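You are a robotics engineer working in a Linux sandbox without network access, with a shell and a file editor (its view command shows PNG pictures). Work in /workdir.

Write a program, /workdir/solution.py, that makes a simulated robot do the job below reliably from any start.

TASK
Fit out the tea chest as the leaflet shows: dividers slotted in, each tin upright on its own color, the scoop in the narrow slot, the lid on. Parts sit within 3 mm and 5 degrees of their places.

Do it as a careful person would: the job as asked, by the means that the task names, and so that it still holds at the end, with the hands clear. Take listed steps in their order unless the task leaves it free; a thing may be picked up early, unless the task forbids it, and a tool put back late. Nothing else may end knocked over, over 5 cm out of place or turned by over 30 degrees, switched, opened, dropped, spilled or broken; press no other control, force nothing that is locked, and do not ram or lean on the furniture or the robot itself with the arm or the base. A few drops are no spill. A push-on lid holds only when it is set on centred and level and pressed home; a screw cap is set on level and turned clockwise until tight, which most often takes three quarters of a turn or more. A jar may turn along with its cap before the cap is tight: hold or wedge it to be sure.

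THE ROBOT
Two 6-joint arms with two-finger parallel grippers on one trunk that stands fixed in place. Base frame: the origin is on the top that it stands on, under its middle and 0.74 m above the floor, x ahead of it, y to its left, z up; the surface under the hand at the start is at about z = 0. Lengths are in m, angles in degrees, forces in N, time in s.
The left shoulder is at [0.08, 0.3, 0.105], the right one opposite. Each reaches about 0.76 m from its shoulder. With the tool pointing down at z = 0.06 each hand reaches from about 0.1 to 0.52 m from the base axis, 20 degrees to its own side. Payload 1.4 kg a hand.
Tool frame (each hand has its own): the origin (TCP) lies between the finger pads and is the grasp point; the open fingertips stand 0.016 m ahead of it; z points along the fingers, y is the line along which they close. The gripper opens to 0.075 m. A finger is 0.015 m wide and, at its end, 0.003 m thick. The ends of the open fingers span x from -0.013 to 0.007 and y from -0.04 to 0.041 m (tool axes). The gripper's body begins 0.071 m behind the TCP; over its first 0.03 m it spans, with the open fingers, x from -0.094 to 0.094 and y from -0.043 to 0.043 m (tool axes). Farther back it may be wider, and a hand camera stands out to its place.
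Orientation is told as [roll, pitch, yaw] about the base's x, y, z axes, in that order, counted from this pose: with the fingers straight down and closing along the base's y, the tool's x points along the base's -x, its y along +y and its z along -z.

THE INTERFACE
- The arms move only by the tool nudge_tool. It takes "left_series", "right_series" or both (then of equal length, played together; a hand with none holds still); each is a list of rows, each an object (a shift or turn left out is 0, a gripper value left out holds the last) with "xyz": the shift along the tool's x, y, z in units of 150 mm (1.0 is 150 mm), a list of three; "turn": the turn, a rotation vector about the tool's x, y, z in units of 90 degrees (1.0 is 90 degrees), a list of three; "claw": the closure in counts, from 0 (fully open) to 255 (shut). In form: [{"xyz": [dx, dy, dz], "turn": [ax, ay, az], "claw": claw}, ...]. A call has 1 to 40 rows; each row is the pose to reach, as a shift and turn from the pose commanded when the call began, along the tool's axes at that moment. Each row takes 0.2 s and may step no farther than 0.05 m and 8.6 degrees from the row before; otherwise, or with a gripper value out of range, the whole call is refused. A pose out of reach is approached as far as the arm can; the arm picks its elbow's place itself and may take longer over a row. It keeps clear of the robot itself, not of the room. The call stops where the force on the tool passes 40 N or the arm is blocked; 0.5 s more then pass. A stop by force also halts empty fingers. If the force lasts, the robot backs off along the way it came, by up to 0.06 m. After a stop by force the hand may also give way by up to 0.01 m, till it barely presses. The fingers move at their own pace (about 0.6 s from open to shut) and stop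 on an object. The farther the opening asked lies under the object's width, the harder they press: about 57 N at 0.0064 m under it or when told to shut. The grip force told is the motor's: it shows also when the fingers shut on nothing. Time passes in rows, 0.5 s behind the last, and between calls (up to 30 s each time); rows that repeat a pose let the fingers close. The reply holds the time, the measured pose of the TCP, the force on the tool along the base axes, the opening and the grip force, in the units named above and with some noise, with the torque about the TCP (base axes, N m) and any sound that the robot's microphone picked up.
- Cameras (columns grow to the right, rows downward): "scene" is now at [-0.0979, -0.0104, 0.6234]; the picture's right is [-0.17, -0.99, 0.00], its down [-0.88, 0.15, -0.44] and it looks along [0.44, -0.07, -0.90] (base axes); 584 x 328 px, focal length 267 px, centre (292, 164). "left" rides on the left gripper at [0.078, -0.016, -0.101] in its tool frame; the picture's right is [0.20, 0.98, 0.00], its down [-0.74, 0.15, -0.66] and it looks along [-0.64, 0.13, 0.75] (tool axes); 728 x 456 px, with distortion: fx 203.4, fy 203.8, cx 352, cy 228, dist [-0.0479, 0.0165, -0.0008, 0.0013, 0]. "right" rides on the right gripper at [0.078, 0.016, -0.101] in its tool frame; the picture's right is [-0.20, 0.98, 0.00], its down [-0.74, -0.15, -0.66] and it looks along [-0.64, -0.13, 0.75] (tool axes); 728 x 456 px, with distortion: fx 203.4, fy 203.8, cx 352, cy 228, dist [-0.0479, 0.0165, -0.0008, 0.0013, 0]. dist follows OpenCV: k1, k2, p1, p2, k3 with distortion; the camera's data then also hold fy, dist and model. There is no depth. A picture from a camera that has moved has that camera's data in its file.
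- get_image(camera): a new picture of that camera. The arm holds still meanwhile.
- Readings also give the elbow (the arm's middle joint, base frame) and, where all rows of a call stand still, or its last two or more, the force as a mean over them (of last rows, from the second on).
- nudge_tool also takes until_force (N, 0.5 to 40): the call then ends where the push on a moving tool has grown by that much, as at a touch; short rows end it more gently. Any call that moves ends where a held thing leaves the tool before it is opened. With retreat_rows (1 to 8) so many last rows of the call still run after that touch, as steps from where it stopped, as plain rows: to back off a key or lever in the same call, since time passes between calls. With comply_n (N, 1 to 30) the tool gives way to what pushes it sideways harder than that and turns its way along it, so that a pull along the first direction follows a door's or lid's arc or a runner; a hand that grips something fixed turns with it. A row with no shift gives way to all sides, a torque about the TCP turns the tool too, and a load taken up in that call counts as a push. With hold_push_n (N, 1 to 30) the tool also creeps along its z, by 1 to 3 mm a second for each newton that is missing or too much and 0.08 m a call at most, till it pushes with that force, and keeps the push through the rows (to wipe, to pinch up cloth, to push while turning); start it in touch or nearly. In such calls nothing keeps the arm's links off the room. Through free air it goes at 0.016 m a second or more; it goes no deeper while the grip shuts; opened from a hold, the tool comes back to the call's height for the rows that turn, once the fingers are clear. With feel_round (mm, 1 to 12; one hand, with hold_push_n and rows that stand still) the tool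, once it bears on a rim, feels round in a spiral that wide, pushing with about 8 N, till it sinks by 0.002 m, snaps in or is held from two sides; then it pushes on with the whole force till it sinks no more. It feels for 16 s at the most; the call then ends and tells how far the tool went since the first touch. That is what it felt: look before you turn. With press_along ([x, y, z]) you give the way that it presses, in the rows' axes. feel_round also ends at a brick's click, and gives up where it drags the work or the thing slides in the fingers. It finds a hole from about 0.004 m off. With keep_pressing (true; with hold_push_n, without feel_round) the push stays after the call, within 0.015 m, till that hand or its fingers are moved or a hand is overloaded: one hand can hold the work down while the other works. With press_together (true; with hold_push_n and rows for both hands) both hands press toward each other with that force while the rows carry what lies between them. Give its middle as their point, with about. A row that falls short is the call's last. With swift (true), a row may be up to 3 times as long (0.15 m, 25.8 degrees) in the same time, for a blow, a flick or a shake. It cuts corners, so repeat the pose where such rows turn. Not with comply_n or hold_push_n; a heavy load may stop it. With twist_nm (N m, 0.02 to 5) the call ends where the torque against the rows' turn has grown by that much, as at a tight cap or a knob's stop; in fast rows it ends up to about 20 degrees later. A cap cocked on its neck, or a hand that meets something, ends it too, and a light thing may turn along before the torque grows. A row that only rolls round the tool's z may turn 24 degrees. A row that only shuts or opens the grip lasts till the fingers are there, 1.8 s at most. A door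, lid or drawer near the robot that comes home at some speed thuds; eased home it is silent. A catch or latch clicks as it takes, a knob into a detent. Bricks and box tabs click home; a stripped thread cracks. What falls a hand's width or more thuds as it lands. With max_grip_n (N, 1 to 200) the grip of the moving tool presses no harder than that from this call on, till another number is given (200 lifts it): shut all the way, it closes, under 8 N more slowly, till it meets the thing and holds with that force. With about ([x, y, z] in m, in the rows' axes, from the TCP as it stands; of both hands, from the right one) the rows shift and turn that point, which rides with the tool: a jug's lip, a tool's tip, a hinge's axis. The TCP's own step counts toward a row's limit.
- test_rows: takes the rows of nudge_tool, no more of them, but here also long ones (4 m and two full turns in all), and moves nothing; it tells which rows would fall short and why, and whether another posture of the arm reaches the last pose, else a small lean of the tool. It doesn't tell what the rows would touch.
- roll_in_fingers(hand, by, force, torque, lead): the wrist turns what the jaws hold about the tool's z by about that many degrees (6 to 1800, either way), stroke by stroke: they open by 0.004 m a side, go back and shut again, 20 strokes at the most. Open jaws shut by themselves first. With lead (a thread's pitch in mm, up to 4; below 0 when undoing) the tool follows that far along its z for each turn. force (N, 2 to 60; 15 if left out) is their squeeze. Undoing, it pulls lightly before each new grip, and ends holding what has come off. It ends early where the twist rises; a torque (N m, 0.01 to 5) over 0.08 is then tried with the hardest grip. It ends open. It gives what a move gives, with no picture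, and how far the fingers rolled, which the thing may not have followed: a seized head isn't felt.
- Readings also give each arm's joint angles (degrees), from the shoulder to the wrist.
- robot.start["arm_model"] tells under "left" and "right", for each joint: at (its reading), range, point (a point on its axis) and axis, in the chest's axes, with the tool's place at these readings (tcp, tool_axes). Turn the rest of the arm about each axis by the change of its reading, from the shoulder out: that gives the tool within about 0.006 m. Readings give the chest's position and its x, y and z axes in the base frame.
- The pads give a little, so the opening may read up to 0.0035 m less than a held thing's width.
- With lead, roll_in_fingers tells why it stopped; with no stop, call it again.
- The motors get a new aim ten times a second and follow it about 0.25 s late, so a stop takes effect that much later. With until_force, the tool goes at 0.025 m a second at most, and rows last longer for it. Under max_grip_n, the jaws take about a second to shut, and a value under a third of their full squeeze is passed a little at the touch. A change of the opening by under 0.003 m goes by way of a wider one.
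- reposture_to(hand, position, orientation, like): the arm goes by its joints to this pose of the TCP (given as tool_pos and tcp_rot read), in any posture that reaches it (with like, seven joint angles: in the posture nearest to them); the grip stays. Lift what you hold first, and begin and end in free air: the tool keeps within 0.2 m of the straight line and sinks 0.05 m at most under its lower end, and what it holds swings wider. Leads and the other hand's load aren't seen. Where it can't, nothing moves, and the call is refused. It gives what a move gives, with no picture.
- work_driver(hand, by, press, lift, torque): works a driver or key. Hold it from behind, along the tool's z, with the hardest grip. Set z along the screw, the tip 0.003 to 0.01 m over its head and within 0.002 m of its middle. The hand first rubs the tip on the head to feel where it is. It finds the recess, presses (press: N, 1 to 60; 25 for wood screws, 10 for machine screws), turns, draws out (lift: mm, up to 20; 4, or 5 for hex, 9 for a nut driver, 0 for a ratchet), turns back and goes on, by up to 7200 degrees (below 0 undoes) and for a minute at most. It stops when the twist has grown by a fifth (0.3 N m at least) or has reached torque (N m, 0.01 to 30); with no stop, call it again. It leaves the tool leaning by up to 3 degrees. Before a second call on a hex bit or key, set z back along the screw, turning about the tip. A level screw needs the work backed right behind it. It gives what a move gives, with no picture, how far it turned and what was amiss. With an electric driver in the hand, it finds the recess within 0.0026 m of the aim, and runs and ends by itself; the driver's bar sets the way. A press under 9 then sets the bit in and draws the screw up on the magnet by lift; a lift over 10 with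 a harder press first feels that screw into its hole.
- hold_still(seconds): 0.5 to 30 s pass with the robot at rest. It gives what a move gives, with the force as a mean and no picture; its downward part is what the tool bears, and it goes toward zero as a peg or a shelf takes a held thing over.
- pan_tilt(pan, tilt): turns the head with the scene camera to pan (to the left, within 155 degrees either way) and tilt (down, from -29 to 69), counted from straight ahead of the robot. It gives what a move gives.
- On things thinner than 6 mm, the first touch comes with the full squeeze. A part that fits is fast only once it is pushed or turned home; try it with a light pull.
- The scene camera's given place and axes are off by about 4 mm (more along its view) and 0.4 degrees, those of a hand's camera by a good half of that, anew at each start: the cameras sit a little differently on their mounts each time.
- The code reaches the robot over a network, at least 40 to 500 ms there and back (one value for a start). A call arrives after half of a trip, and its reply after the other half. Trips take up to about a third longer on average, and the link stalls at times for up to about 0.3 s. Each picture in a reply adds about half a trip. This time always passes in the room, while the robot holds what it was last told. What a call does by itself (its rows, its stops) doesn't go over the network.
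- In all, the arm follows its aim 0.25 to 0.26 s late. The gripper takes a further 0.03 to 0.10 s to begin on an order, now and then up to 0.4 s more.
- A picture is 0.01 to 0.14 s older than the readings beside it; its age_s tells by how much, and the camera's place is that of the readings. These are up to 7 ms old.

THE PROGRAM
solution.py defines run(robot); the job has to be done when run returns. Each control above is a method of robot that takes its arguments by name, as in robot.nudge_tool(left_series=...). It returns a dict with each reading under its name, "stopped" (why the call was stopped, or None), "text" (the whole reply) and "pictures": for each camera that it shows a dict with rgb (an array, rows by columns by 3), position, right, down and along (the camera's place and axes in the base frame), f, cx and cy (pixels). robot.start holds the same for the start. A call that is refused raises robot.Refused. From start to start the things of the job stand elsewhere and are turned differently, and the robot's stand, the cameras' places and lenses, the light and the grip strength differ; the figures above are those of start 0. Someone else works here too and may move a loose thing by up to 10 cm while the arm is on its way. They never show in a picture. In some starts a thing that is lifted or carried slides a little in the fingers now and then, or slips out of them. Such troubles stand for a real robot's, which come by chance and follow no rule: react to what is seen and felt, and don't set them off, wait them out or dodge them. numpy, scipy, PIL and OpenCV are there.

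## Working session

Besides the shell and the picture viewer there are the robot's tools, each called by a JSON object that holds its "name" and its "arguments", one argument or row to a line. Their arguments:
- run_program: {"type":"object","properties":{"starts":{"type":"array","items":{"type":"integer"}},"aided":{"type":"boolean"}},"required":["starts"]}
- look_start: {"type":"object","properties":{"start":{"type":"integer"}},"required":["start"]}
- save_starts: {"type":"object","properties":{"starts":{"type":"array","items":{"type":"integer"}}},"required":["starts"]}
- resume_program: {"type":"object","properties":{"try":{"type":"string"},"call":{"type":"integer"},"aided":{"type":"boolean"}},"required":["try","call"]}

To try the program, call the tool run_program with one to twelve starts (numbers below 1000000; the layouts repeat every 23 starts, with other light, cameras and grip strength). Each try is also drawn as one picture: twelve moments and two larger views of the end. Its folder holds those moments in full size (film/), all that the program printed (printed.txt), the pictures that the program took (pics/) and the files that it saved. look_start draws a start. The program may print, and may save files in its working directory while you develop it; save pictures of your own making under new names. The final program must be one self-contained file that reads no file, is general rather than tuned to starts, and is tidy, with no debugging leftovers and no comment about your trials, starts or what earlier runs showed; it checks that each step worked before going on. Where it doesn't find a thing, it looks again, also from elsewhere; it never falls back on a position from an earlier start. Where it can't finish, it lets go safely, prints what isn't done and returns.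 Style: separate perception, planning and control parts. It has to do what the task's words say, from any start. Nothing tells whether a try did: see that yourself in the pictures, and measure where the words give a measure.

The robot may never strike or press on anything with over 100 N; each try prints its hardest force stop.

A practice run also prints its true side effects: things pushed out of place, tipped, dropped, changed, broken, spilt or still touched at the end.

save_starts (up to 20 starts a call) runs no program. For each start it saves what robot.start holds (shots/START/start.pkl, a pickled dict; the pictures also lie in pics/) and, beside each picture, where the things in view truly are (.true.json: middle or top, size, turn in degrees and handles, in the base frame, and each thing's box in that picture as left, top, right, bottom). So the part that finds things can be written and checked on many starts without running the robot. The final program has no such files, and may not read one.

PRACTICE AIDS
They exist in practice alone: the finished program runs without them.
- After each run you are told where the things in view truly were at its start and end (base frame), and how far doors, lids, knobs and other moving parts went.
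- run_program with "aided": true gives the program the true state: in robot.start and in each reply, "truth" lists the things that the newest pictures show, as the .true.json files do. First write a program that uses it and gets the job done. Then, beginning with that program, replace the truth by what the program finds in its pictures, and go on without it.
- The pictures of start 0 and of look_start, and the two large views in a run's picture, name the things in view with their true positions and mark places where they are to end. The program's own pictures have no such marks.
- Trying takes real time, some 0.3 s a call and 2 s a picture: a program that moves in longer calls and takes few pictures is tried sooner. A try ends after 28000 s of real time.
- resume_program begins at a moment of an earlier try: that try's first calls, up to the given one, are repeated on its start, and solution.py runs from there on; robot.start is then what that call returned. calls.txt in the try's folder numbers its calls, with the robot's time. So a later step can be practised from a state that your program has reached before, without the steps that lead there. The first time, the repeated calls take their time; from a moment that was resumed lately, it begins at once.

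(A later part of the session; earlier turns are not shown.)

```bash
cd /workdir/dev; for s in 304 315 317 322; do echo "--- $s"; grep -B14 -A8 -m1 "SETBACK" ../runs/054_start$s/trace.txt | cut -c1-150; done
```

```text
--- 304
    [043] chest r0 sup 0.93 n 842 d [-0.1  0.3 -0.1] [ 0.1 -0.1 -0. ]
   sink 20 [-0.12 -0.38  0.82] [-0.19  0.15 -0.16] top 1.0 chest [276.8   7.2] 172.5
    [045] held 0.82 n 76 | 0.84 n 78 [0.  0.  0.4] [-0.   0.4  0. ] | 0.88 n 80 [-0.1  0.1  1.6] [-0.   1.7  0. ]
    [045] chest r0 sup 0.90 n 745 d [0.3 0.1 0.1] [ 0.1 -0.1 -0. ]
   sink 1 [-0.59 -0.02  0.6 ] [-0.2   0.16 -0.14] top 0.8 chest [276.6   7.1] 172.4
    [048] chest r0 sup 0.89 n 901 d [ 0.4 -0.   0.6] [ 0.1 -0.  -0. ]
    [048] scoop within sup 0.89 n 116 [-0.69 -0.57  0.08] [ 0.1 -0.1  0.6]
  PLACED [-0.69 -0.57  0.08] [ 0.09 -0.06  0.6 ]
== MODE 0
  plan scoop 1  8.66
    [050] chest r0 sup 0.89 n 942 d [-0.5  0.1 -0.5] [-0.   0.   0.1]
    [050] scoop within sup 0.88 n 112 [-0.69 -0.54  0.12] [ 0.2 -0.1  0.6]
    [052] chest r0 sup 0.92 n 844 d [-0.2 -0.3 -0.1] [-0.  -0.1  0. ]
    [052] scoop within sup 0.88 n 108 [-0.65 -0.44  0.21] [ 0.2 -0.1  0.5]
SETBACK the fingers missed the scoop
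  plan scoop 1  8.52
    [058] chest r0 sup 0.89 n 941 d [ 0.4 -0.1 -0.5] [ 0. -0. -0.]
    [058] scoop within sup 0.90 n 116 [-0.41  1.63  0.23] [ 0.3 -0.1  1.3]
  RECHECK [-0.41  1.63  0.23] [ 0.26 -0.14  1.25]
== MODE 1
  plan scoop 1  9.73
    [060] chest r0 sup 0.88 n 941 d [-0.1  0.4 -0.3] [ 0.  -0.   0.1]
    [060] scoop within sup 0.91 n 124 [-0.42  1.7   0.27] [ 0.4 -0.2  1.1]
--- 315
    [033] chest r0 sup 0.88 n 662 d [ 0.5  0.2 -0.3] [ 0.1 -0.   0.1]
   centre [-0.49 -1.35 -0.05] [-0.22  0.34 -0.41] top 0.4 chest [352.3 108.5] 8.7
    [035] held 0.96 n 48 | 0.98 n 49 [ 0.4 -0.   0.1] [ 0.  -0.6 -0. ] | 0.98 n 49 [ 0.5 -0.  -0.1] [ 0.  -0.8 -0. ]
    [035] chest r0 sup 0.88 n 667 d [ 0.2 -0.   0.2] [-0.1 -0.1 -0.1]
   centre [-0.58 -0.94 -0.36] [-0.64  0.45 -0.23] top 0.3 chest [352.3 108.6] 8.6
    [038] chest r0 sup 0.87 n 820 d [-1.6 -0.6 -0.4] [ 0.1  0.2 -0.2]
    [038] scoop within sup 0.83 n 80 [-0.57 -2.05  0.  ] [-0.1  0.1 -0.7]
  PLACED [-0.57 -2.05  0.  ] [-0.15  0.08 -0.65]
== MODE 0
  plan scoop 1  10.9
    [040] chest r0 sup 0.91 n 849 d [1.9 0.3 1.1] [-0.1 -0.1  0.3]
    [040] scoop within sup 0.77 n 107 [-0.56 -1.95 -0.03] [-0.2  0.1 -0.6]
    [042] chest r0 sup 0.83 n 725 d [-0.2 -0.7  0.6] [-0.1 -0.  -0.1]
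    [042] scoop within sup 0.79 n 64 [-0.69 -1.56 -0.03] [-0.3  0.2 -0. ]
SETBACK the fingers missed the scoop
  plan scoop 1  10.44
    [048] chest r0 sup 0.90 n 847 d [0.3 0.5 1. ] [-0.2  0.   0.1]
    [048] scoop within sup 0.71 n 99 [-0.73 -2.09 -0.03] [-0.4  0.2 -0.3]
  RECHECK [-0.73 -2.09 -0.03] [-0.39  0.19 -0.3 ]
    [050] chest r0 sup 0.90 n 738 d [-0.5 -0.7  0.4] [-0.1  0.   0. ]
    [050] scoop within sup 0.76 n 62 [-0.84 -2.   -0.03] [-0.4  0.2 -0.1]
    [052] chest r0 sup 0.89 n 739 d [0.3 0.1 0.3] [-0.   0.1 -0. ]
    [052] scoop within sup 0.85 n 66 [-0.87 -1.88 -0.01] [-0.4  0.2  0.1]
--- 317
   centre [-0.35  0.82  0.13] [-0.23  0.12  0.29] top 0.3 chest [363.  28.] -103.9
    [156] chest r0 sup 0.90 n 805 d [-1.2  0.6  1. ] [-0.2  0.2  0.1]
    [156] scoop within sup 0.75 n 65 [-0.05  0.75  0.02] [-0.1  0.   0.5]
  PLACED [-0.05  0.75  0.02] [-0.09  0.01  0.48]
== MODE 0
  plan scoop 1  8.92
    [158] chest r0 sup 0.88 n 823 d [-1.7  1.2  0.7] [-0.3  0.   0.3]
    [158] scoop within sup 0.76 n 81 [ 0.1   0.51 -0.02] [-0.1  0.   0.1]
    [160] chest r0 sup 0.88 n 749 d [ 0.6 -0.4 -0.1] [-0.  -0.2  0. ]
    [160] scoop within sup 0.84 n 62 [ 0.23  0.13 -0.04] [-0.1  0.  -0.1]
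    [162] chest r0 sup 0.94 n 760 d [ 0.1  0.  -0. ] [-0.1 -0.2  0. ]
    [162] scoop within sup 0.67 n 48 [ 1.22  0.29 -0.11] [ 0.  -0.1 -0. ]
    [164] chest r0 sup 0.93 n 743 d [0.4 0.  0.1] [-0.1 -0.2 -0. ]
    [164] scoop within sup 0.38 n 30 [ 3.61 -0.48 -0.1 ] [ 0.  -0.1  0.4]
SETBACK the fingers missed the scoop
  plan scoop 1  9.28
    [170] chest r0 sup 0.93 n 934 d [-0.7 -0.7  1. ] [-0.3  0.1 -0.2]
    [170] scoop within sup 0.34 n 34 [ 5.5  -3.11 -0.1 ] [ 0.  -0.1  0.4]
  SETBACK the scoop isn't where it was
  find 174 {'che': np.float64(1.78)}
  plan scoop 1  9.17
    [181] chest r0 sup 0.89 n 873 d [2.2 7.9 0.5] [-0.4  0.1  0. ]
    [181] scoop within sup 0.35 n 27 [ 2.61 -3.42 -0.12] [ 0.  -0.1  0.3]
--- 322
  find 006 {'che': np.float64(1.61), 'lid': np.float64(1.71), 'div': np.float64(1.66), 'blu': np.float64(1.32), 'gre': np.float64(1.31), 'red': np.flo
== scoop
  plan scoop -1  5.62
    [013] scoop r0 sup 0.91 n 155 d [-8.7 -3.7  0.3] [ 1.9 -0.8 -3.5]
      free vs standing [0.  0.4 0.2] [ 1.4 -0.4  0.1]
    [015] scoop r0 sup 0.00 n 0 d [ 1.  -0.2  1.4] [ 0.  -0.2  0. ]
    [015] scoop r0.04 sup 0.99 n 68 d [ 64.8 -47.8  -2.9] [-1.  -0.7  1.1]
      free vs standing [ 1.4 -0.9 -1. ] [-1.4 -1.4  0.6]
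  SETBACK a place is out of the right arm's reach
  plan scoop 1 relay 8.11
    [022] scoop r0 sup 0.96 n 138 d [ 4.  -0.4 -3.4] [-1.  -0.7 -0.6]
      free vs standing [-0.1 -0.2 -0.3] [-0.8 -0.1 -0.1]
    [024] scoop r0 sup 0.74 n 128 d [-0.7 -1.3 -0.8] [-1.2  0.1 -0.1]
      free vs standing [-0.3 -0.3 -0.3] [-0.8  0.1 -0.1]
    [027] scoop r0 sup 0.80 n 75 d [ 0.2 -0.4 -1.7] [ 1.4 -1.3  0.5]
      free vs standing [ 0.4 -0.  -1.1] [ 1.  -1.   0.4]
  width 0.0131 held vs plan [-0.4  0.4  0.6] [ 0.1  0.2 -0.3] [-24. -23. 148.  33.  22.  43.]
```

```bash
cd /workdir; ls; ls src dev | head -150; wc -l src/*; cmp solution.py dev/baseline_052.py && echo same
```

```text
dev
pics
runs
shots
solution.py
src
start0
view
dev:
__pycache__
baseline_041.py
baseline_052.py
bench.py
bench_make.py
cal.pkl
cal.py
cal2.py
cal_chest.py
cal_finger.py
cal_scoop.py
cal_tin.py
cand_052.py
cases.json
chest.pkl
chk.py
col.py
debug.py
drops.pkl
e1.py
ed.py
exp_div.py
exp_drop.py
exp_lid.py
exp_rel.py
harness.py
kin.py
lib.py
lint.py
mask_r.npy
mont.py
ov.py
p.sh
pf.py
plot.py
probe.py
scoop_views.py
selfc.pkl
selfc2.pkl
sm.sh
t1.py
t10.py
t11.py
t12.py
t13.py
t14.py
t15.py
t16.py
t17.py
t18.py
t19.py
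t2.py
t20.py
t21.py
t22.py
t22b.py
t23.py
t24.py
t25.py
t26.py
t27.py
t28.py
t29.py
t3.py
t30.py
t31.py
t32.py
t33.py
t34.py
t35.py
t36.py
t37.py
t38.py
t39.py
t4.py
t40.py
t41.py
t42.py
t43.py
t44.py
t45.py
t46.py
t47.py
t48.py
t49.py
t5.py
t50.py
t51.py
t52.py
t53.py
t54.py
t55.py
t56.py
t57.py
t58.py
t59.py
t6.py
t60.py
t61.py
t62.py
t63.py
t64.py
t65.py
t66.py
t7.py
t70.py
t71.py
t8.py
t80.py
t81.py
t82.py
t83.py
t84.py
t85.py
t86.py
t87.py
t88.py
t89.py
t9.py
t90.py
t91.py
t92.py
t93.py
t94.py
t95.py
t96.py
t97.py
tins.pkl
tz.py
v.py
vis.py
wrapper.py
x1.py
x2.py
x3.py
x4.py
x5.py
x6.py
x7.py
x8.py
zoom.py

src:
0_head.py
1_parts.py
1b_things.py
2_perception.py
2b_eyes.py
3_planning.py
   117 src/0_head.py
   385 src/1_parts.py
   335 src/1b_things.py
   263 src/2_perception.py
   420 src/2b_eyes.py
   344 src/3_planning.py
   394 src/4_control.py
   340 src/5_job.py
  2598 total
same
```

```bash
cd /workdir; cat src/5_job*
```

```text
# ======================================================================================
# The job
# ======================================================================================

CARRY_HEIGHT = 0.085      # of a part's foot, when it comes over the chest
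FITTINGS = {Divider: DividerFitting, Tin: Fitting, Scoop: ScoopFitting, Lid: LidFitting}
LOOKOUTS = np.radians([[swing, shoulder, 80 - shoulder, 85, 0, 0]
                       for shoulder in (-10, 22) for swing in (70, 25, -20, -62)])


class Job:
    def __init__(self, robot):
        self.workplace = Workplace()
        self.chest = self.workplace.chest
        self.arms = {side: Arm(robot, side) for side in (1, -1)}
        self.eyes = Eyes(robot, self.arms, self.workplace)
        self.planner = Planner(self.workplace, {side: arm.linkage for side, arm in self.arms.items()},
                               self.eyes.is_bare)

    # ---- getting about

    def travel(self, arm, joints, opening=None):
        self.park(self.arms[-arm.side])
        self.go(arm, joints, opening)

    def go(self, arm, joints, opening=None):
        arm.regain_aim()
        linkage, start, end = arm.linkage, arm.joints, joints
        lead, tail = [], []
        if start[0] * arm.side > 100 * DEG:
            start = linkage.aloft(end[0])
            lead = paced(linkage, [arm.joints, start], 0.012)
        if end[0] * arm.side > 100 * DEG:
            end = linkage.aloft(start[0])
            tail = paced(linkage, [end, joints], 0.012)
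        path = self.planner.path(arm.side, start, end, max(arm.width, opening or 0), arm.load, arm.part)
        arm.follow([*lead, *path, *tail], opening)

    def park(self, arm):
        if np.abs(arm.joints - arm.linkage.parked).max() > 8 * DEG:
            self.go(arm, arm.linkage.parked)

    # ---- finding things

    def views(self):
        """Sets of pictures of the table: first the scene camera's, then one after another from the hands."""
        for arm in self.arms.values():
            self.park(arm)
        yield [self.eyes.scene_view(pan) for pan in (25, -25, 0)]
        for postures in (LOOKOUTS[:4], LOOKOUTS[4:]):
            for arm in self.arms.values():
                for joints in postures * [arm.side, 1, 1, 1, 1, 1]:
                    if arm.part is None and self.planner.is_clear(arm.side, joints, arm.width):
                        self.travel(arm, joints)
                        view = self.eyes.hand_view(arm)
                        self.eyes.block_robot(view, arm)
                        yield [view]

    def find(self, things):
        """Looks for things from place after place, till it is sure of them all."""
        best = {thing: (0.7 * thing.sure, None) for thing in things}
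        for number, views in enumerate(self.views()):
            if self.eyes.overview is None:
                self.eyes.find_leaflets(views[-1])
            for thing in things:
                if thing.pose is None:
                    best[thing] = max(best[thing], *(self.eyes.best_sighting(view, thing) for view in views),
                                      key=first_item)
                    if best[thing][0] > thing.sure:
                        thing.move_to(best[thing][1])
            if number == 0:
                self.eyes.keep_overview(views[-1])
            print("  find", views[0].name, {t.name[:3]: round(best[t][0], 2) for t in things if t.pose is None or not number})  #DBG
            if all(thing.pose is not None for thing in things):
                break
        for thing in things:
            thing.move_to(best[thing][1])
        self.workplace.left_end = max([self.workplace.left_end] + [thing.pose[1, 3] for thing in things
                                                                   if thing.pose is not None])
        if self.chest in things and self.chest.pose is not None:
            for arm in self.arms.values():
                arm.calibration.expect_chest(self.chest.pose, 0.012)

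    def require(self, thing):
        if thing.pose is None:
            self.find([thing])
        if thing.pose is None:
            raise Setback(f"the {thing.name} can't be found")

    # ---- handling

    def look_at(self, arm, part, reaches=WIDELY):
        return self.eyes.locate_part(arm, self.eyes.hand_view(arm), part, reaches)[0]

    def inspect(self, part):
        """Looks from high up how a part lies that has gone astray."""
        side, tool = self.planner.lookout(part)
        arm = self.arms[side]
        self.travel(arm, arm.linkage.posture(tool), arm.OPEN)
        view = self.eyes.hand_view(arm)
        if isinstance(part, FallenTin) and gap_between(self.chest.pose, part.pose)[0] < 0.25:
            with suppress(Lost):
                self.eyes.locate(arm, view, self.chest)
        self.eyes.locate_part(arm, view, part)

    def approach(self, arm, part, grip):
        """Comes over a part with open fingers, and measures it and its neighbours."""
        self.travel(arm, arm.linkage.posture(shifted(part.pose @ grip, part.rise * Z)),
                    self.planner.opening(part, grip))
        view = self.eyes.hand_view(arm)
        try:
            self.eyes.locate_part(arm, view, part)
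        except Lost:
            if isinstance(part, Tin) and part not in self.chest.contents and self.eyes.has_fallen(view, part):
                raise Setback(f"the {part.name} has fallen over") from None
            raise
        self.eyes.check_neighbours(view, self.workplace.holder(part))

    def pick(self, arm, part, grip):
        holder, opening, goal = self.workplace.holder(part), self.planner.opening(part, grip), part.pose @ grip
        part.width = part.width_at(grip)
        for _ in range(3):
            arm.close_in(shifted(goal, 0.025 * Z))
            goal = self.look_at(arm, part) @ grip
            if stray(finger_points(opening)[:16], arm.tool, goal) < 0.15 * (opening - part.width) + 0.0005:
                break
        arm.glide(goal)
        arm.set_fingers(0)
        if not part.width - 0.004 < arm.width < part.width + 0.003:
            raise Setback(f"the fingers missed the {part.name}")
        try:
            seen = self.look_at(arm, part, NEARBY)
            arm.held = inverse(arm.tool) @ seen
        except Lost:
            arm.held = inverse(grip)
        arm.part = part
        d = arm.held @ grip  #DBG
        print("  width", arm.width, "held vs plan", (d[:3, 3] * 1000).round(1), np.degrees(turn_of(d)).round(1), np.degrees(arm.joints).round())  #DBG
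        try:
            arm.glide(shifted(arm.tool, part.rise * Z))
        finally:
            if not arm.is_empty:      # else it has sunk back to where it stood
                holder.contents.pop(part, None)
                part.offset = upright()

    def set_down(self, arm, part, tool):
        spot = stood_up(tool @ arm.held, 0)
        self.travel(arm, arm.linkage.posture(shifted(tool, part.rise * Z)))
        self.eyes.locate_held(arm, self.eyes.hand_view(arm))
        arm.close_in(shifted(spot @ inverse(arm.held), 0.02 * Z))
        arm.glide(shifted(spot @ inverse(arm.held), -0.003 * Z), stride=0.005, until_force=20)
        part.pose, part.measured, part.relay_cost = spot, spot, 2 * part.relay_cost
        arm.let_go(part.width + part.margin, part.rise)

    def viewpoint(self, arm, tool):
        """A posture near a pose over the chest, from which the camera sees the tins past the lid."""
        options = []
        for offset in np.vstack([circle(radius, 0, 12) for radius in (0.11, 0.14, 0.18)]):
            joints = arm.linkage.raised(arm.linkage.posture(shifted(tool, offset)), 0)
            if self.planner.is_clear(arm.side, joints, arm.width, arm.load, arm.part):
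                share = self.eyes.in_sight(arm, arm.linkage.tool(joints), self.chest)
                options.append((min(share, 0.6) - 2 * np.linalg.norm(offset), joints))
        print("  viewpoints", sorted(round(o[0], 2) for o in options)[-3:], len(options))  #DBG
        if not options:
            raise BadGrip("there is no room to look at the chest")
        return max(options, key=first_item)[1]

    def check_chest(self, arm, above):
        """Looks past the lid whether the chest still stands where the empty hand measured it."""
        tops = self.chest.landmarks.edges[:, :3]
        if arm.survey is None or arm.part.tries > 1 or stray(tops, arm.surveyed_chest, self.chest.pose) > 0.014:
            raise BadGrip("the chest has to be measured anew")
        self.travel(arm, self.viewpoint(arm, arm.linkage.tool(above)))
        fit = self.eyes.by_landmarks(self.eyes.hand_view(arm), self.chest, self.chest.pose)
        print("  check", round(fit.support, 2), fit.points, round(stray(tops, fit.pose, self.chest.pose), 4))  #DBG
        if fit.support < 0.45 or stray(tops, fit.pose, self.chest.pose) > 0.02:
            raise BadGrip("the chest has moved")

    def seat(self, arm, part):
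        """Sets a part into the chest, unless the chest turns out to have moved too far for that."""
        tool = self.planner.seat_options(arm.side, part, inverse(arm.held)[None])[0].tool
        seat, joints = inverse(self.chest.pose) @ tool @ arm.held, arm.linkage.posture(tool)
        above = arm.linkage.raised(joints, CARRY_HEIGHT - seat[2, 3])
        print("  seat", np.degrees(joints).round())  #DBG
        if isinstance(part, Lid):
            self.check_chest(arm, above)
        self.travel(arm, above)
        fitting = FITTINGS[type(part)](arm, self.eyes, self.chest, seat)
        fitting.look()
        distance, angle = gap_between(fitting.goal(0), tool)
        if distance > 0.02 or angle > 10 * DEG:
            return False
        fitting.insert()
        self.chest.contents[part], part.tries = seat, part.tries + 1
        self.chest.move_to(self.chest.pose)
        arm.let_go(self.planner.opening(part, inverse(arm.held)), 0.05)
        if isinstance(part, Lid):
            part.astray = True
            self.go(arm, arm.calibration.joints(arm.survey[0]))
        view = self.eyes.hand_view(arm)
        _, chest = self.eyes.locate_part(arm, view, part)
        if not isinstance(part, Lid):
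            self.eyes.check_tins(view, chest)
        print("  PLACED", (part.offset[:3, 3] * 1000).round(2), np.degrees(turn_of(part.offset)).round(2))  #DBG
        return self.sits_well(part)

    def sits_well(self, part):
        return part in self.chest.contents and part.is_home()

    def survey(self, arm, lid, grip):
        """Lets the empty hand measure the chest from where it will set the lid on.  A lid that lies
        astray on the chest has to be set down beside it first."""
        cost, tool = self.planner.seat_options(arm.side, lid, grip[None])[0]
        self.arms[-arm.side].survey = arm.survey = None
        if np.isfinite(cost) and (lid in self.chest.contents or lid.pose[2, 3] < 0.012):
            self.travel(arm, arm.linkage.raised(arm.linkage.posture(tool), lid.rise), lid.width + lid.margin)
            self.eyes.survey(arm, self.eyes.hand_view(arm))

    def fetch(self, part):
        """Takes a part, unless it has moved too far for the plan.  Tells whether that turns out not
        to be due, as it sits in its place already or as an earlier part doesn't."""
        self.require(self.workplace.holder(part))
        if part.astray and part not in self.chest.contents:
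            self.inspect(part)
            if isinstance(part, FallenTin) and self.workplace.settle(part):
                return False
        leg = self.planner.next_leg(part)
        arm, before, grip = self.arms[leg.side], part.pose, inverse(part.pose) @ leg.start
        if isinstance(part, Lid):
            self.survey(arm, part, grip)
            if self.to_do()[0] is not part:
                return True
        self.approach(arm, part, grip)
        print("  RECHECK", (part.offset[:3, 3] * 1000).round(2), np.degrees(turn_of(part.offset)).round(2)) if part in self.chest.contents else None  #DBG
        if self.sits_well(part):
            return True
        distance, angle = gap_between(before, part.pose)
        cost = self.planner.table_options(arm.side, part, part.pose, grip[None], (0,))[0].cost
        if distance < 0.025 and angle < 15 * DEG and np.isfinite(cost):
            self.pick(arm, part, grip)
        return False

    def advance(self, part):
        """Takes the next step with a part, and tells whether it then sits in its place."""
        self.require(self.chest)
        part = part.fallen or part
        arm = next((arm for arm in self.arms.values() if arm.part is part), None)
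        if arm is None:
            return self.fetch(part)
        leg = self.planner.next_leg(part, arm.side, arm.held)
        if leg.end is not None:
            self.set_down(arm, part, leg.end)
        elif isinstance(part, FallenTin):
            arm.part, arm.held, part.tin.fallen = part.tin, arm.held @ LYING, None
        else:
            return self.seat(arm, part)
        return False

    # ---- setbacks

    def forget(self, thing):
        """Gives up a thing's place.  A tin or the lid may have come to lie askew in the chest; for
        other parts in it or in the rest, the place of the whole is doubted first.  A part that is
        astray is first sought from other sides."""
        holder = self.workplace.holder(thing)
        thing.refuted.append(thing.pose)
        if holder is not thing and isinstance(thing, (Tin, Lid)):
            del holder.contents[thing]
            thing.drop(thing.pose)
        elif len(thing.refuted) % 3 == 0:
            holder.contents.pop(thing, None)
            thing.move_to(None)
        elif not thing.astray:
            holder.move_to(None)

    def recover(self, unload):
        """Brings the hands up to a safe height, and if asked sets down what they hold."""
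        for arm in self.arms.values():
            if arm.part is not None and arm.is_empty:
                part, arm.part = arm.part, None
                if self.workplace.holder(part) is part:
                    part.drop(arm.tool @ arm.held)
            if arm.tool[2, 3] < 0.12:
                if arm.part is None:
                    arm.set_fingers(min(arm.width + RELEASE, arm.OPEN))
                arm.rise(0.125 - arm.tool[2, 3])
            if unload and arm.part is not None:
                self.set_down(arm, arm.part, self.planner.resting_place(arm.side, arm.part, arm.held))

    def fit_in(self, part):
        setback, troubles = None, []
        for _ in range(36):
            try:
                if setback is not None:
                    self.recover(isinstance(setback, BadGrip))
                setback = None
                if self.advance(part):
                    return
            except Setback as error:
                setback = error
                print("  SETBACK", error)  #DBG
                troubles.append(str(error))
                if troubles.count(str(error)) > 6:
                    break
                if isinstance(error, Lost):
                    self.forget(error.thing)
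        raise setback or Setback(f"the {part.name} doesn't sit in its place")

    def withdraw(self):
        """Sets down whatever the hands hold, and takes them clear of the table."""
        for _ in range(3):
            try:
                self.recover(True)
                for arm in self.arms.values():
                    self.park(arm)
                return
            except Setback as error:
                print(f"While withdrawing, {error}.")

    def to_do(self):
        return [part for part in self.workplace.parts if not self.sits_well(part)]

    def run(self):
        workplace = self.workplace
        try:
            self.find([self.chest, workplace.lid, workplace.rest, *workplace.tins, workplace.scoop])
            for _ in range(3 * len(workplace.parts)):
                if self.to_do():
                    print("==", self.to_do()[0].name)  #DBG
                    self.fit_in(self.to_do()[0])
        except Setback as error:
            print(f"Stopped, as {error}.")
        self.withdraw()
        if self.to_do():
            print(f"Not in place: {', '.join(part.name for part in self.to_do())}.")


def run(robot):
    Job(robot).run()
```

```bash
cd /workdir; cat src/0_head.py src/1b_things.py
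```

```text
"""Fits out the tea chest: dividers, tins, scoop and lid, in the leaflet's order.

The scene camera finds the things roughly.  Every grasp and every fit is then steered by a hand
camera, which measures the part and the chest in the same picture, so that the errors of the
arm's readings drop out.  Poses are 4 x 4 matrices in the base frame; lengths are in metres.
"""
from collections import namedtuple
from contextlib import suppress
from functools import cached_property
from operator import itemgetter

import cv2
import numpy as np
from scipy.spatial.transform import Rotation

# ======================================================================================
# Geometry
# ======================================================================================

X, Y, Z = np.eye(3)
DEG = np.pi / 180
TOOL_DOWN = np.diag([-1.0, 1.0, -1.0])      # the pose from which the robot counts orientations
FINGERS_DOWN = np.diag([1.0, -1.0, -1.0])      # with the hand's camera toward x
first_item = itemgetter(0)


def pose(rotation=None, position=None):
    result = np.eye(4)
    if rotation is not None:
        result[:3, :3] = rotation
    if position is not None:
        result[:3, 3] = position
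    return result


def turn(vector):
    """Rotation matrix of a rotation vector."""
    return Rotation.from_rotvec(vector).as_matrix()


def turn_of(frame):
    """Rotation vector of a pose."""
    return Rotation.from_matrix(frame[:3, :3]).as_rotvec()


def upright(x=0.0, y=0.0, z=0.0, yaw=0.0):
    c, s = np.cos(yaw), np.sin(yaw)
    return np.array([[c, -s, 0, x], [s, c, 0, y], [0, 0, 1, z], [0, 0, 0, 1.0]])


def yaw_of(frame):
    return np.arctan2(frame[1, 0], frame[0, 0])


def lean_of(frame):
    """Angle between a pose's z axis and the vertical."""
    return np.arccos(np.clip(frame[2, 2], -1, 1))


def inverse(frame):
    return pose(frame[:3, :3].T, -frame[:3, :3].T @ frame[:3, 3])


def carry(frame, points):
    """Points given in a frame, expressed in that frame's parent."""
    return np.asarray(points) @ frame[:3, :3].T + frame[:3, 3]


def shifted(frame, offset):
    return pose(frame[:3, :3], frame[:3, 3] + offset)


def stood_up(frame, height):
    """The upright pose on the table that keeps a thing's point at that height in place."""
    return upright(*carry(frame, height * Z)[:2], 0, yaw_of(frame))


def blend(start, end, share):
    """The pose that lies a share of the way from start to end."""
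    rotation = start[:3, :3] @ turn(share * turn_of(inverse(start) @ end))
    return pose(rotation, start[:3, 3] + share * (end[:3, 3] - start[:3, 3]))


def gap_between(a, b):
    """Distance and angle between two poses."""
    return np.linalg.norm(a[:3, 3] - b[:3, 3]), np.linalg.norm(turn_of(inverse(a) @ b))


def stray(points, a, b):
    """How far apart sideways the points of a thing lie at two of its poses."""
    return np.linalg.norm((carry(a, points) - carry(b, points))[:, :2], axis=1).max()


def nearest_rotation(matrix):
    u, _, v = np.linalg.svd(matrix)
    return u @ v


def grid(xs, ys, zs):
    return np.stack(np.meshgrid(xs, ys, zs, indexing="ij"), -1).reshape(-1, 3).astype(float)


def circle(radius, z, count=48):
    angles = np.arange(count) * 2 * np.pi / count
    return np.stack([radius * np.cos(angles), radius * np.sin(angles), np.full(count, z)], 1)


def box(x0, x1, y0, y1, z0, z1):
    return np.sort([[x0, y0, z0], [x1, y1, z1]], 0)


def corners(solid):
    return grid(*solid.T)


def ramp(values, low, high):
    return np.clip((values - low) / (high - low), 0, 1)

# ======================================================================================
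# The things of the job
# ======================================================================================


class Thing:
    """Something on the table.  What stands in it (parts with their seats) moves along with it.

    A search for its pattern tries the given yaws.  From one score on the thing is likely to be there,
    and from another, to which its edges add, it is sure to be.  A fit of its shape in a new place
    needs enough support, and is checked against its lookalike poses.  A slim thing doesn't tell its
    own distance and lean well.  One that is astray needn't stand on the table: it is sought in each
    of its stances, which are poses over a spot of the table.
    """

    yaws, likely, sure, errors = np.radians(range(0, 360, 4)), 0.85, 1.27, (0.0005, 0.3 * DEG)
    turns, lookalikes, stances, enough, slim, astray = (0,), [], [], 0.55, False, False
    name = colour = shape = pattern = blocks = landmarks = None

    def __init__(self):
        self.pose = None
        self.contents = {}
        self.measured = None      # where a hand's camera last found it
        self.refuted = []      # places where it was sought in vain since then

    @property
    def top(self):
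        return (self.blocks[:, 2] + self.blocks[:, 5]).max()

    @property
    def searches(self):
        """The stances in which it is sought, each with its pattern and yaws."""
        return [(stance, moved_pattern(self.pattern, stance), self.yaws)
                for stance in (self.stances if self.astray else [upright()])]

    def move_to(self, frame):
        self.pose = frame
        for part, seat in self.contents.items():
            part.pose = None if frame is None else frame @ seat @ part.offset
            part.measured = part.measured if frame is None else part.pose

    def alike(self, frame):
        """Of the poses that look like the given one, the one turned most like the thing's."""
        return max((frame @ upright(yaw=yaw) for yaw in self.turns), key=lambda f: f[:3, 0] @ self.pose[:3, 0])

    def bodies(self, frame):
        """Points on each of the thing's blocks."""
        return [carry(frame, row[:3] + (np.vstack([circle(row[6], z, 12) for z in (-row[5], 0, row[5])]) if row[6]
                                        else hull_points(np.array([-row[3:6], row[3:6]]), 0.02)))
                for row in self.blocks]

    def outline(self, frame):
        return np.vstack(self.bodies(frame))


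class Chest(Thing):
    name, errors, enough = "chest", (0.0006, 0.25 * DEG, 0.0006, 0.15 * DEG), 0.45
    blocks = np.array([block(solid) for solid in chest_shape().solids])

    @property
    def tins(self):
        return [part for part in self.contents if isinstance(part, Tin)]

    @property
    def shape(self):
        return sum((part.shape.moved(seat) for part, seat in self.contents.items() if isinstance(part, Divider)),
                   chest_shape([tin.colour for tin in self.tins]))

    @property
    def landmarks(self):
        """The tops of its tins, which can be picked out from much farther off than its own edges."""
        tops = [loop(carry(self.contents[tin] @ tin.offset, circle(TIN_TOP, TIN_HEIGHT)), TINTS[tin.colour])
                for tin in self.tins]
        return Shape(tops) if len(tops) > 1 else None

    @property
    def walls(self):
        """The boxes that hide what goes into it."""
        return np.vstack([self.shape.solids] + [tin.shape.moved(tin.seat).solids for tin in self.tins])

    @property
    def pattern(self):
        return chest_pattern([tin.colour for tin in self.tins])

    @property
    def sure(self):
        return 1.2 - 0.03 * len(self.tins)


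class Rest(Thing):
    name, yaws, errors = "divider rest", np.radians(range(0, 360, 2)), (0.001, 0.5 * DEG)
    sure, enough = 1.2, 0.45
    landmarks = Shape(lumps=[(corners(box(-0.055, 0.055, -0.05, 0.05, 0.0005, REST_TOP - 0.0005)), -PALE)])
    blocks = np.array([block(box(-0.055, 0.055, -0.05, 0.05, 0, REST_TOP))]
                      + [block(box(s * 0.032, s * 0.05, -0.045, 0.045, 0, 0.02)) for s in (-1, 1)])

    @property
    def shape(self):
        return sum((part.shape.moved(seat) for part, seat in self.contents.items()), rest_shape())

    @property
    def lookalikes(self):
        """It looks much the same when turned about the middle of what stands in it."""
        rows = [seat[1, 3] for seat in self.contents.values()]
        return [upright(0, min(rows) + max(rows), 0, np.pi)] if rows else []

    @property
    def pattern(self):
        return rest_pattern([(part.half_length, seat[1, 3]) for part, seat in self.contents.items()])


class Leaflet(Thing):
    name, yaws, pattern = "leaflet", np.radians(range(-12, 13, 3)), leaflet_pattern()
    blocks = np.array([block(box(0.5 * z, 0.19, -0.21, 0.21, z, z + 0.03)) for z in np.arange(0, 0.26, 0.03)])


class Part(Thing):
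    """A thing that goes into the chest, where it sinks by its depth into its seat.

    It looks the same after each of its turns.  The fingers come to it open by a margin more than
    its width, and if need be graze its neighbours.  Play is how well it must be lined up to go in.
    Give is how far it may slide in the fingers (shifts and turns in the tool's axes), and trust
    the weight of each new look at it there.  Leeway is how far it may lie from its seat (in its
    own axes), and tolerance how far it is left lying, which grows so that it isn't set anew for ever.
    """

    turns, depth, rise, relay_cost = (0, np.pi), RIM - FLOOR, 0.045, 2.5
    jitter, trust, tolerance, graze = 0.8, 0.0, 0.002, 0.0015
    give = np.array([0.004, 0.00005, 0.004, 0.05 * DEG, 5 * DEG, 0.05 * DEG])
    leeway = np.array([0.002, 0.002, 0.0002, 0.2 * DEG, 0.2 * DEG, 2 * DEG])
    seat = width = margin = play = None
    grips = grip_costs = ()
    offset = upright()      # from its seat in the chest or the rest, as measured last
    tries = 0      # how often it has been set into the chest; for the lid, since the chest was measured
    fallen = None      # stands in for it while it is astray

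    def is_home(self):
        distance, angle = gap_between(self.offset, upright())
        return distance < self.tolerance + 0.0002 * self.tries and angle < 3 * DEG

    def width_at(self, grip):
        return self.width

    def drop(self, frame):
        """Notes that it has gone astray near a pose."""
        self.astray = bool(self.stances)
        self.pose = self.measured = stood_up(frame, 0)

    def add_grips(self, x, z, yaws, tilts):
        """Tool poses with their costs.  The middle of the fingers' last 16 mm is at (x, 0, z);
        the hand's camera is toward the yaw, and the hand leans that way by the tilt."""
        self.grips = np.array([*self.grips, *(
            upright(x, 0, z, yaw * DEG) @ pose(turn(tilt * DEG * Y) @ FINGERS_DOWN)
            @ pose(position=-0.008 * Z) for yaw in yaws for tilt in tilts)])
        self.grip_costs += tuple((tilt / (24 if tilt > 0 else 16)) ** 2 for _ in yaws for tilt in tilts)


class Divider(Part):
    width, margin, play = 2 * DIVIDER_HALF, 0.023, 0.002
    jitter, tolerance, relay_cost, enough = 0.3, 0.0025, 12, 0.4
    errors, lookalikes = (0.003, 5 * DEG), [upright(y=y) for y in (-0.0035, 0.0035)]
    leeway = np.array([0.002, 0.001, 0.0001, DEG, 0.05 * DEG, DEG])

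    def __init__(self, name, half_length, grip_x, seat, **notches):
        super().__init__()
        self.name, self.half_length, self.seat = name, half_length, seat
        self.shape, self.pattern = divider_shape(half_length, **notches), divider_pattern([(half_length, 0)], 0)
        self.blocks = np.array([block(box(-half_length, half_length, -DIVIDER_HALF, DIVIDER_HALF,
                                          0, DIVIDER_HEIGHT))])
        self.add_grips(grip_x, DIVIDER_HEIGHT - 0.016, [0], range(-24, 37, 6))


class Tin(Part):
    width, margin, play, trust = 2 * TIN_RADIUS, 0.021, 0.0013, 0.5
    turns, yaws, errors = tuple(np.radians(range(0, 360, 15))), np.radians(range(0, 180, 15)), (0.001, DEG)
    blocks = np.array([post(TIN_RADIUS, 0, TIN_HEIGHT)])
    upper_part = np.vstack([circle(TIN_RADIUS, z, 16) for z in (0.035, TIN_HEIGHT)])

    def __init__(self, colour):
        super().__init__()
        self.name, self.colour, self.seat = colour + " tin", colour, upright(*cell_centre(colour), FLOOR)
        self.shape, self.pattern = tin_shape(colour), tin_pattern(colour)
        self.sure = {"black": 1.27, "yellow": 1.2}.get(colour, 1.1)
        self.add_grips(0, TIN_HEIGHT - 0.009, [0], range(-12, 49, 6))

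    def drop(self, frame):
        self.fallen = FallenTin(self)
        self.fallen.drop(frame)


def tipped(height, slope):
    """The pose of a fallen tin with its middle at a height and its cap raised by so many degrees."""
    return pose(turn(-slope * DEG * Y), height * Z) @ upright(z=-TIN_RADIUS)


class FallenTin(Part):
    """A tin that may lie in any way; its frame is that of one on its side.  It is taken near its cap,
    so that the hand can stand it up.  Where there is no room for that, it is first laid down in the
    open, and for that it may be taken anywhere, even by its ends."""

    width, margin, graze, turns, astray, is_found = Tin.width, 0.012, 0.005, (0,), True, False
    coloured, bare = tin_spots([0.008, 0.041], 1, [0.019]), tin_spots([0.049, 0.055], -1, [0.008, 0.017])
    skin, core = tin_shell(0), tin_shell(0.01)
    yaws = np.radians(range(0, 360, 15))
    lookalikes = ([upright(sum(TIN_BAND) - TIN_HEIGHT, yaw=np.pi)] + [tipped(TIN_RADIUS, slope) for slope in (-20, 20)]
                  + [upright(yaw=yaw * DEG) for yaw in (-20, 20)])
    stances = ([tipped(TIN_RADIUS, 0)] + [tipped(z, slope) for z in (0.03, 0.076) for slope in (-90, 90)]
               + [tipped(0.06, slope) for slope in (-60, -40, -20, 0, 20, 40, 60)] + [tipped(0.085, 0)])
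    blocks = np.array([block(box(-TIN_HEIGHT / 2, TIN_HEIGHT / 2, -TIN_RADIUS, TIN_RADIUS, 0, 2 * TIN_RADIUS))])

    def __init__(self, tin):
        super().__init__()
        self.name, self.tin, self.colour, self.pose = "fallen " + tin.name, tin, tin.colour, tin.pose
        self.shape, self.paint = fallen_tin_shape(tin.colour), {"black": "dark"}.get(tin.colour, tin.colour)
        self.add_grips(0, TIN_HEIGHT - 0.009, range(0, 360, 30), [-12, 9, 30])
        self.grips = LYING @ self.grips
        self.add_grips(0.019, TIN_RADIUS + 0.001, [0], [39, 42, 45])
        self.add_grips(0.019, TIN_RADIUS + 0.001, [180], [-39, -36, -33])
        self.add_grips(-0.012, TIN_RADIUS + 0.001, [0], [-36])
        self.add_grips(-0.012, TIN_RADIUS + 0.001, [180], [42])
        self.add_grips(0, TIN_RADIUS + 0.003, [0, 90, 180, 270], [-30, -15, 0, 15, 30, 45])
        for x in (-0.016, 0.016):
            self.add_grips(x, TIN_RADIUS + 0.003, [0, 180], [-15, 0, 15, 30])

    @property
    def searches(self):
        return [(stance, moved_pattern(self.tin.pattern, stance @ LYING), Tin.yaws) if stance[2, 0] > 0.99 else
                (stance, fallen_tin_pattern(self.paint, stance @ LYING), self.yaws if stance[2, 0] > -0.99 else [0])
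                for stance in self.stances]

    def shapes_at(self, frame):
        """The shapes for a rough and a fine fit near a pose.  Its steel shows too faintly for the first."""
        if frame[2, 0] > 0.99:
            return [self.tin.shape.moved(LYING)] * 2
        return [Shape([self.shape.edges], self.shape.lumps[1:2], self.shape.solids), self.shape]

    def width_at(self, grip):
        return TIN_HEIGHT if abs(grip[0, 1]) > 0.9 else Tin.width

    def alike(self, frame):
        axis = frame[:3, 0]
        side = np.cross(self.pose[:3, 2] if axis @ self.pose[:3, 0] > 0.9 else Z + 0.01 * X, axis)
        rotation = nearest_rotation(np.column_stack([axis, side, np.cross(axis, side)]))
        return pose(rotation, carry(frame, TIN_RADIUS * Z)) @ upright(z=-TIN_RADIUS)


class Scoop(Part):
    name, shape, pattern, likely = "scoop", scoop_shape(), scoop_pattern(), 0.91
    width, margin, play, slim = 2 * HANDLE_HALF, 0.023, 0.002, True
    turns, seat, errors, rise = (0,), upright(0, SLOT_Y, FLOOR), (0.002, 3 * DEG), 0.072
    blocks = np.array([block(box(-0.075, BOWL, -HANDLE_HALF, HANDLE_HALF, 0, HANDLE_TOP)),
                       block(box(BOWL, 0.075, -0.015, 0.015, 0, 0.018))])

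    def __init__(self):
        super().__init__()
        self.add_grips(0, 0.0155, [0, 180], range(-12, 31, 6))


class Lid(Part):
    name, shape, pattern, likely, sure = "lid", lid_shape(), lid_pattern(), 0.95, 1.4
    width, margin = 2 * KNOB_RADIUS, 0.028
    stances = ([upright(z=z) for z in (0, 0.022, 0.044, 0.066)]
               + [pose(turn(14 * DEG * axis), 0.028 * Z) for axis in circle(1, 0, 8)])
    yaws, seat, depth = np.radians(range(0, 180, 4)), upright(0, 0, LEDGE), FLOOR + TIN_HEIGHT - LEDGE
    lookalikes, relay_cost = [upright(yaw=np.pi / 2)], 6
    give = np.array([0.003, 0.001, 0.003, 2 * DEG, 3 * DEG, 3 * DEG])
    blocks = np.array([block(box(-0.095, 0.095, -0.0885, 0.0885, 0, LID_TOP)), post(KNOB_RADIUS, LID_TOP, KNOB_TOP)])

    def __init__(self):
        super().__init__()
        self.add_grips(0, KNOB_TOP - 0.009, range(0, 180, 30), range(-8, 33, 8))

    def is_home(self):
        """A lid whose sides all lie below the top of the lip is held in place by it."""
        x, y, z = self.offset[:3, 3]
        return z + 0.09 * lean_of(self.offset) < 0.0035 and np.hypot(x, y) < 0.007


class Workplace:
    """All things, as far as their places are known."""

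    def __init__(self):
        self.chest, self.rest, self.leaflets = Chest(), Rest(), []
        self.dividers = [Divider("long divider", 0.086, 0, upright(0, CELLS_Y, FLOOR),
                                 top_notches=(-PITCH / 2, PITCH / 2))]
        self.dividers += [Divider(f"{order} short divider", 0.0575, -0.02,
                                  upright(s * PITCH / 2, CELLS_Y, FLOOR, np.pi / 2), bottom_notches=(0,))
                          for order, s in (("first", -1), ("second", 1))]
        self.rest.contents = {part: upright(0, (1 - i) * REST_PITCH, REST_TOP)
                              for i, part in enumerate(self.dividers)}
        self.tins = [Tin(colour) for colour in CELLS]
        self.scoop, self.lid = Scoop(), Lid()
        self.parts = self.dividers + self.tins + [self.scoop, self.lid]
        self.left_end = 0.0      # the y up to which the job's own things have been found

    @property
    def things(self):
        return [self.chest, self.rest, *self.leaflets, *(part.fallen or part for part in self.parts)]

    def others(self, skip=None):
        """The things whose places are known."""
        return [thing for thing in self.things if thing is not skip and thing.pose is not None]

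    def obstacles(self, skip):
        """Things count where they are known to be, or else where they were measured last."""
        places = [(thing.measured if thing.pose is None else thing.pose, thing.blocks)
                  for thing in self.things if thing is not skip]
        return [(frame, blocks) for frame, blocks in places if frame is not None]

    def could_lie(self, fallen, frame, slack=0.0):
        """Whether a fallen tin at a pose would rest on something, and not reach into the table or the chest."""
        def room(points, things):
            points = carry(frame, points)
            return min(distance_to([(thing.pose, thing.blocks) for thing in things], points).min(), points[:, 2].min())

        return (room(fallen.core, [self.chest, *self.chest.contents]) > -slack / 4
                and room(fallen.skin, self.others(fallen)) < 0.008 + slack)

    def settle(self, fallen):
        """Gives a fallen tin up if it turns out to stand on the table or in its own cell, and tells so."""
        tin, frame = fallen.tin, fallen.pose @ LYING
        offset = inverse(self.chest.pose @ tin.seat) @ frame
        if lean_of(frame) > 9 * DEG:
            return False
        if np.linalg.norm(offset[:3, 3]) < 0.012:
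            self.chest.contents[tin], tin.fallen = tin.seat, None
            self.chest.move_to(self.chest.pose)
        elif frame[2, 3] < 0.012 and distance_to(self.obstacles(fallen), frame[:3, 3]) > 0.012:
            tin.pose, tin.measured, tin.fallen = stood_up(frame, TIN_HEIGHT), frame, None
        return tin.fallen is None

    def holder(self, part):
        """The chest or the rest that a part stands in, else the part itself."""
        return next((thing for thing in (self.chest, self.rest) if part in thing.contents), part)
```

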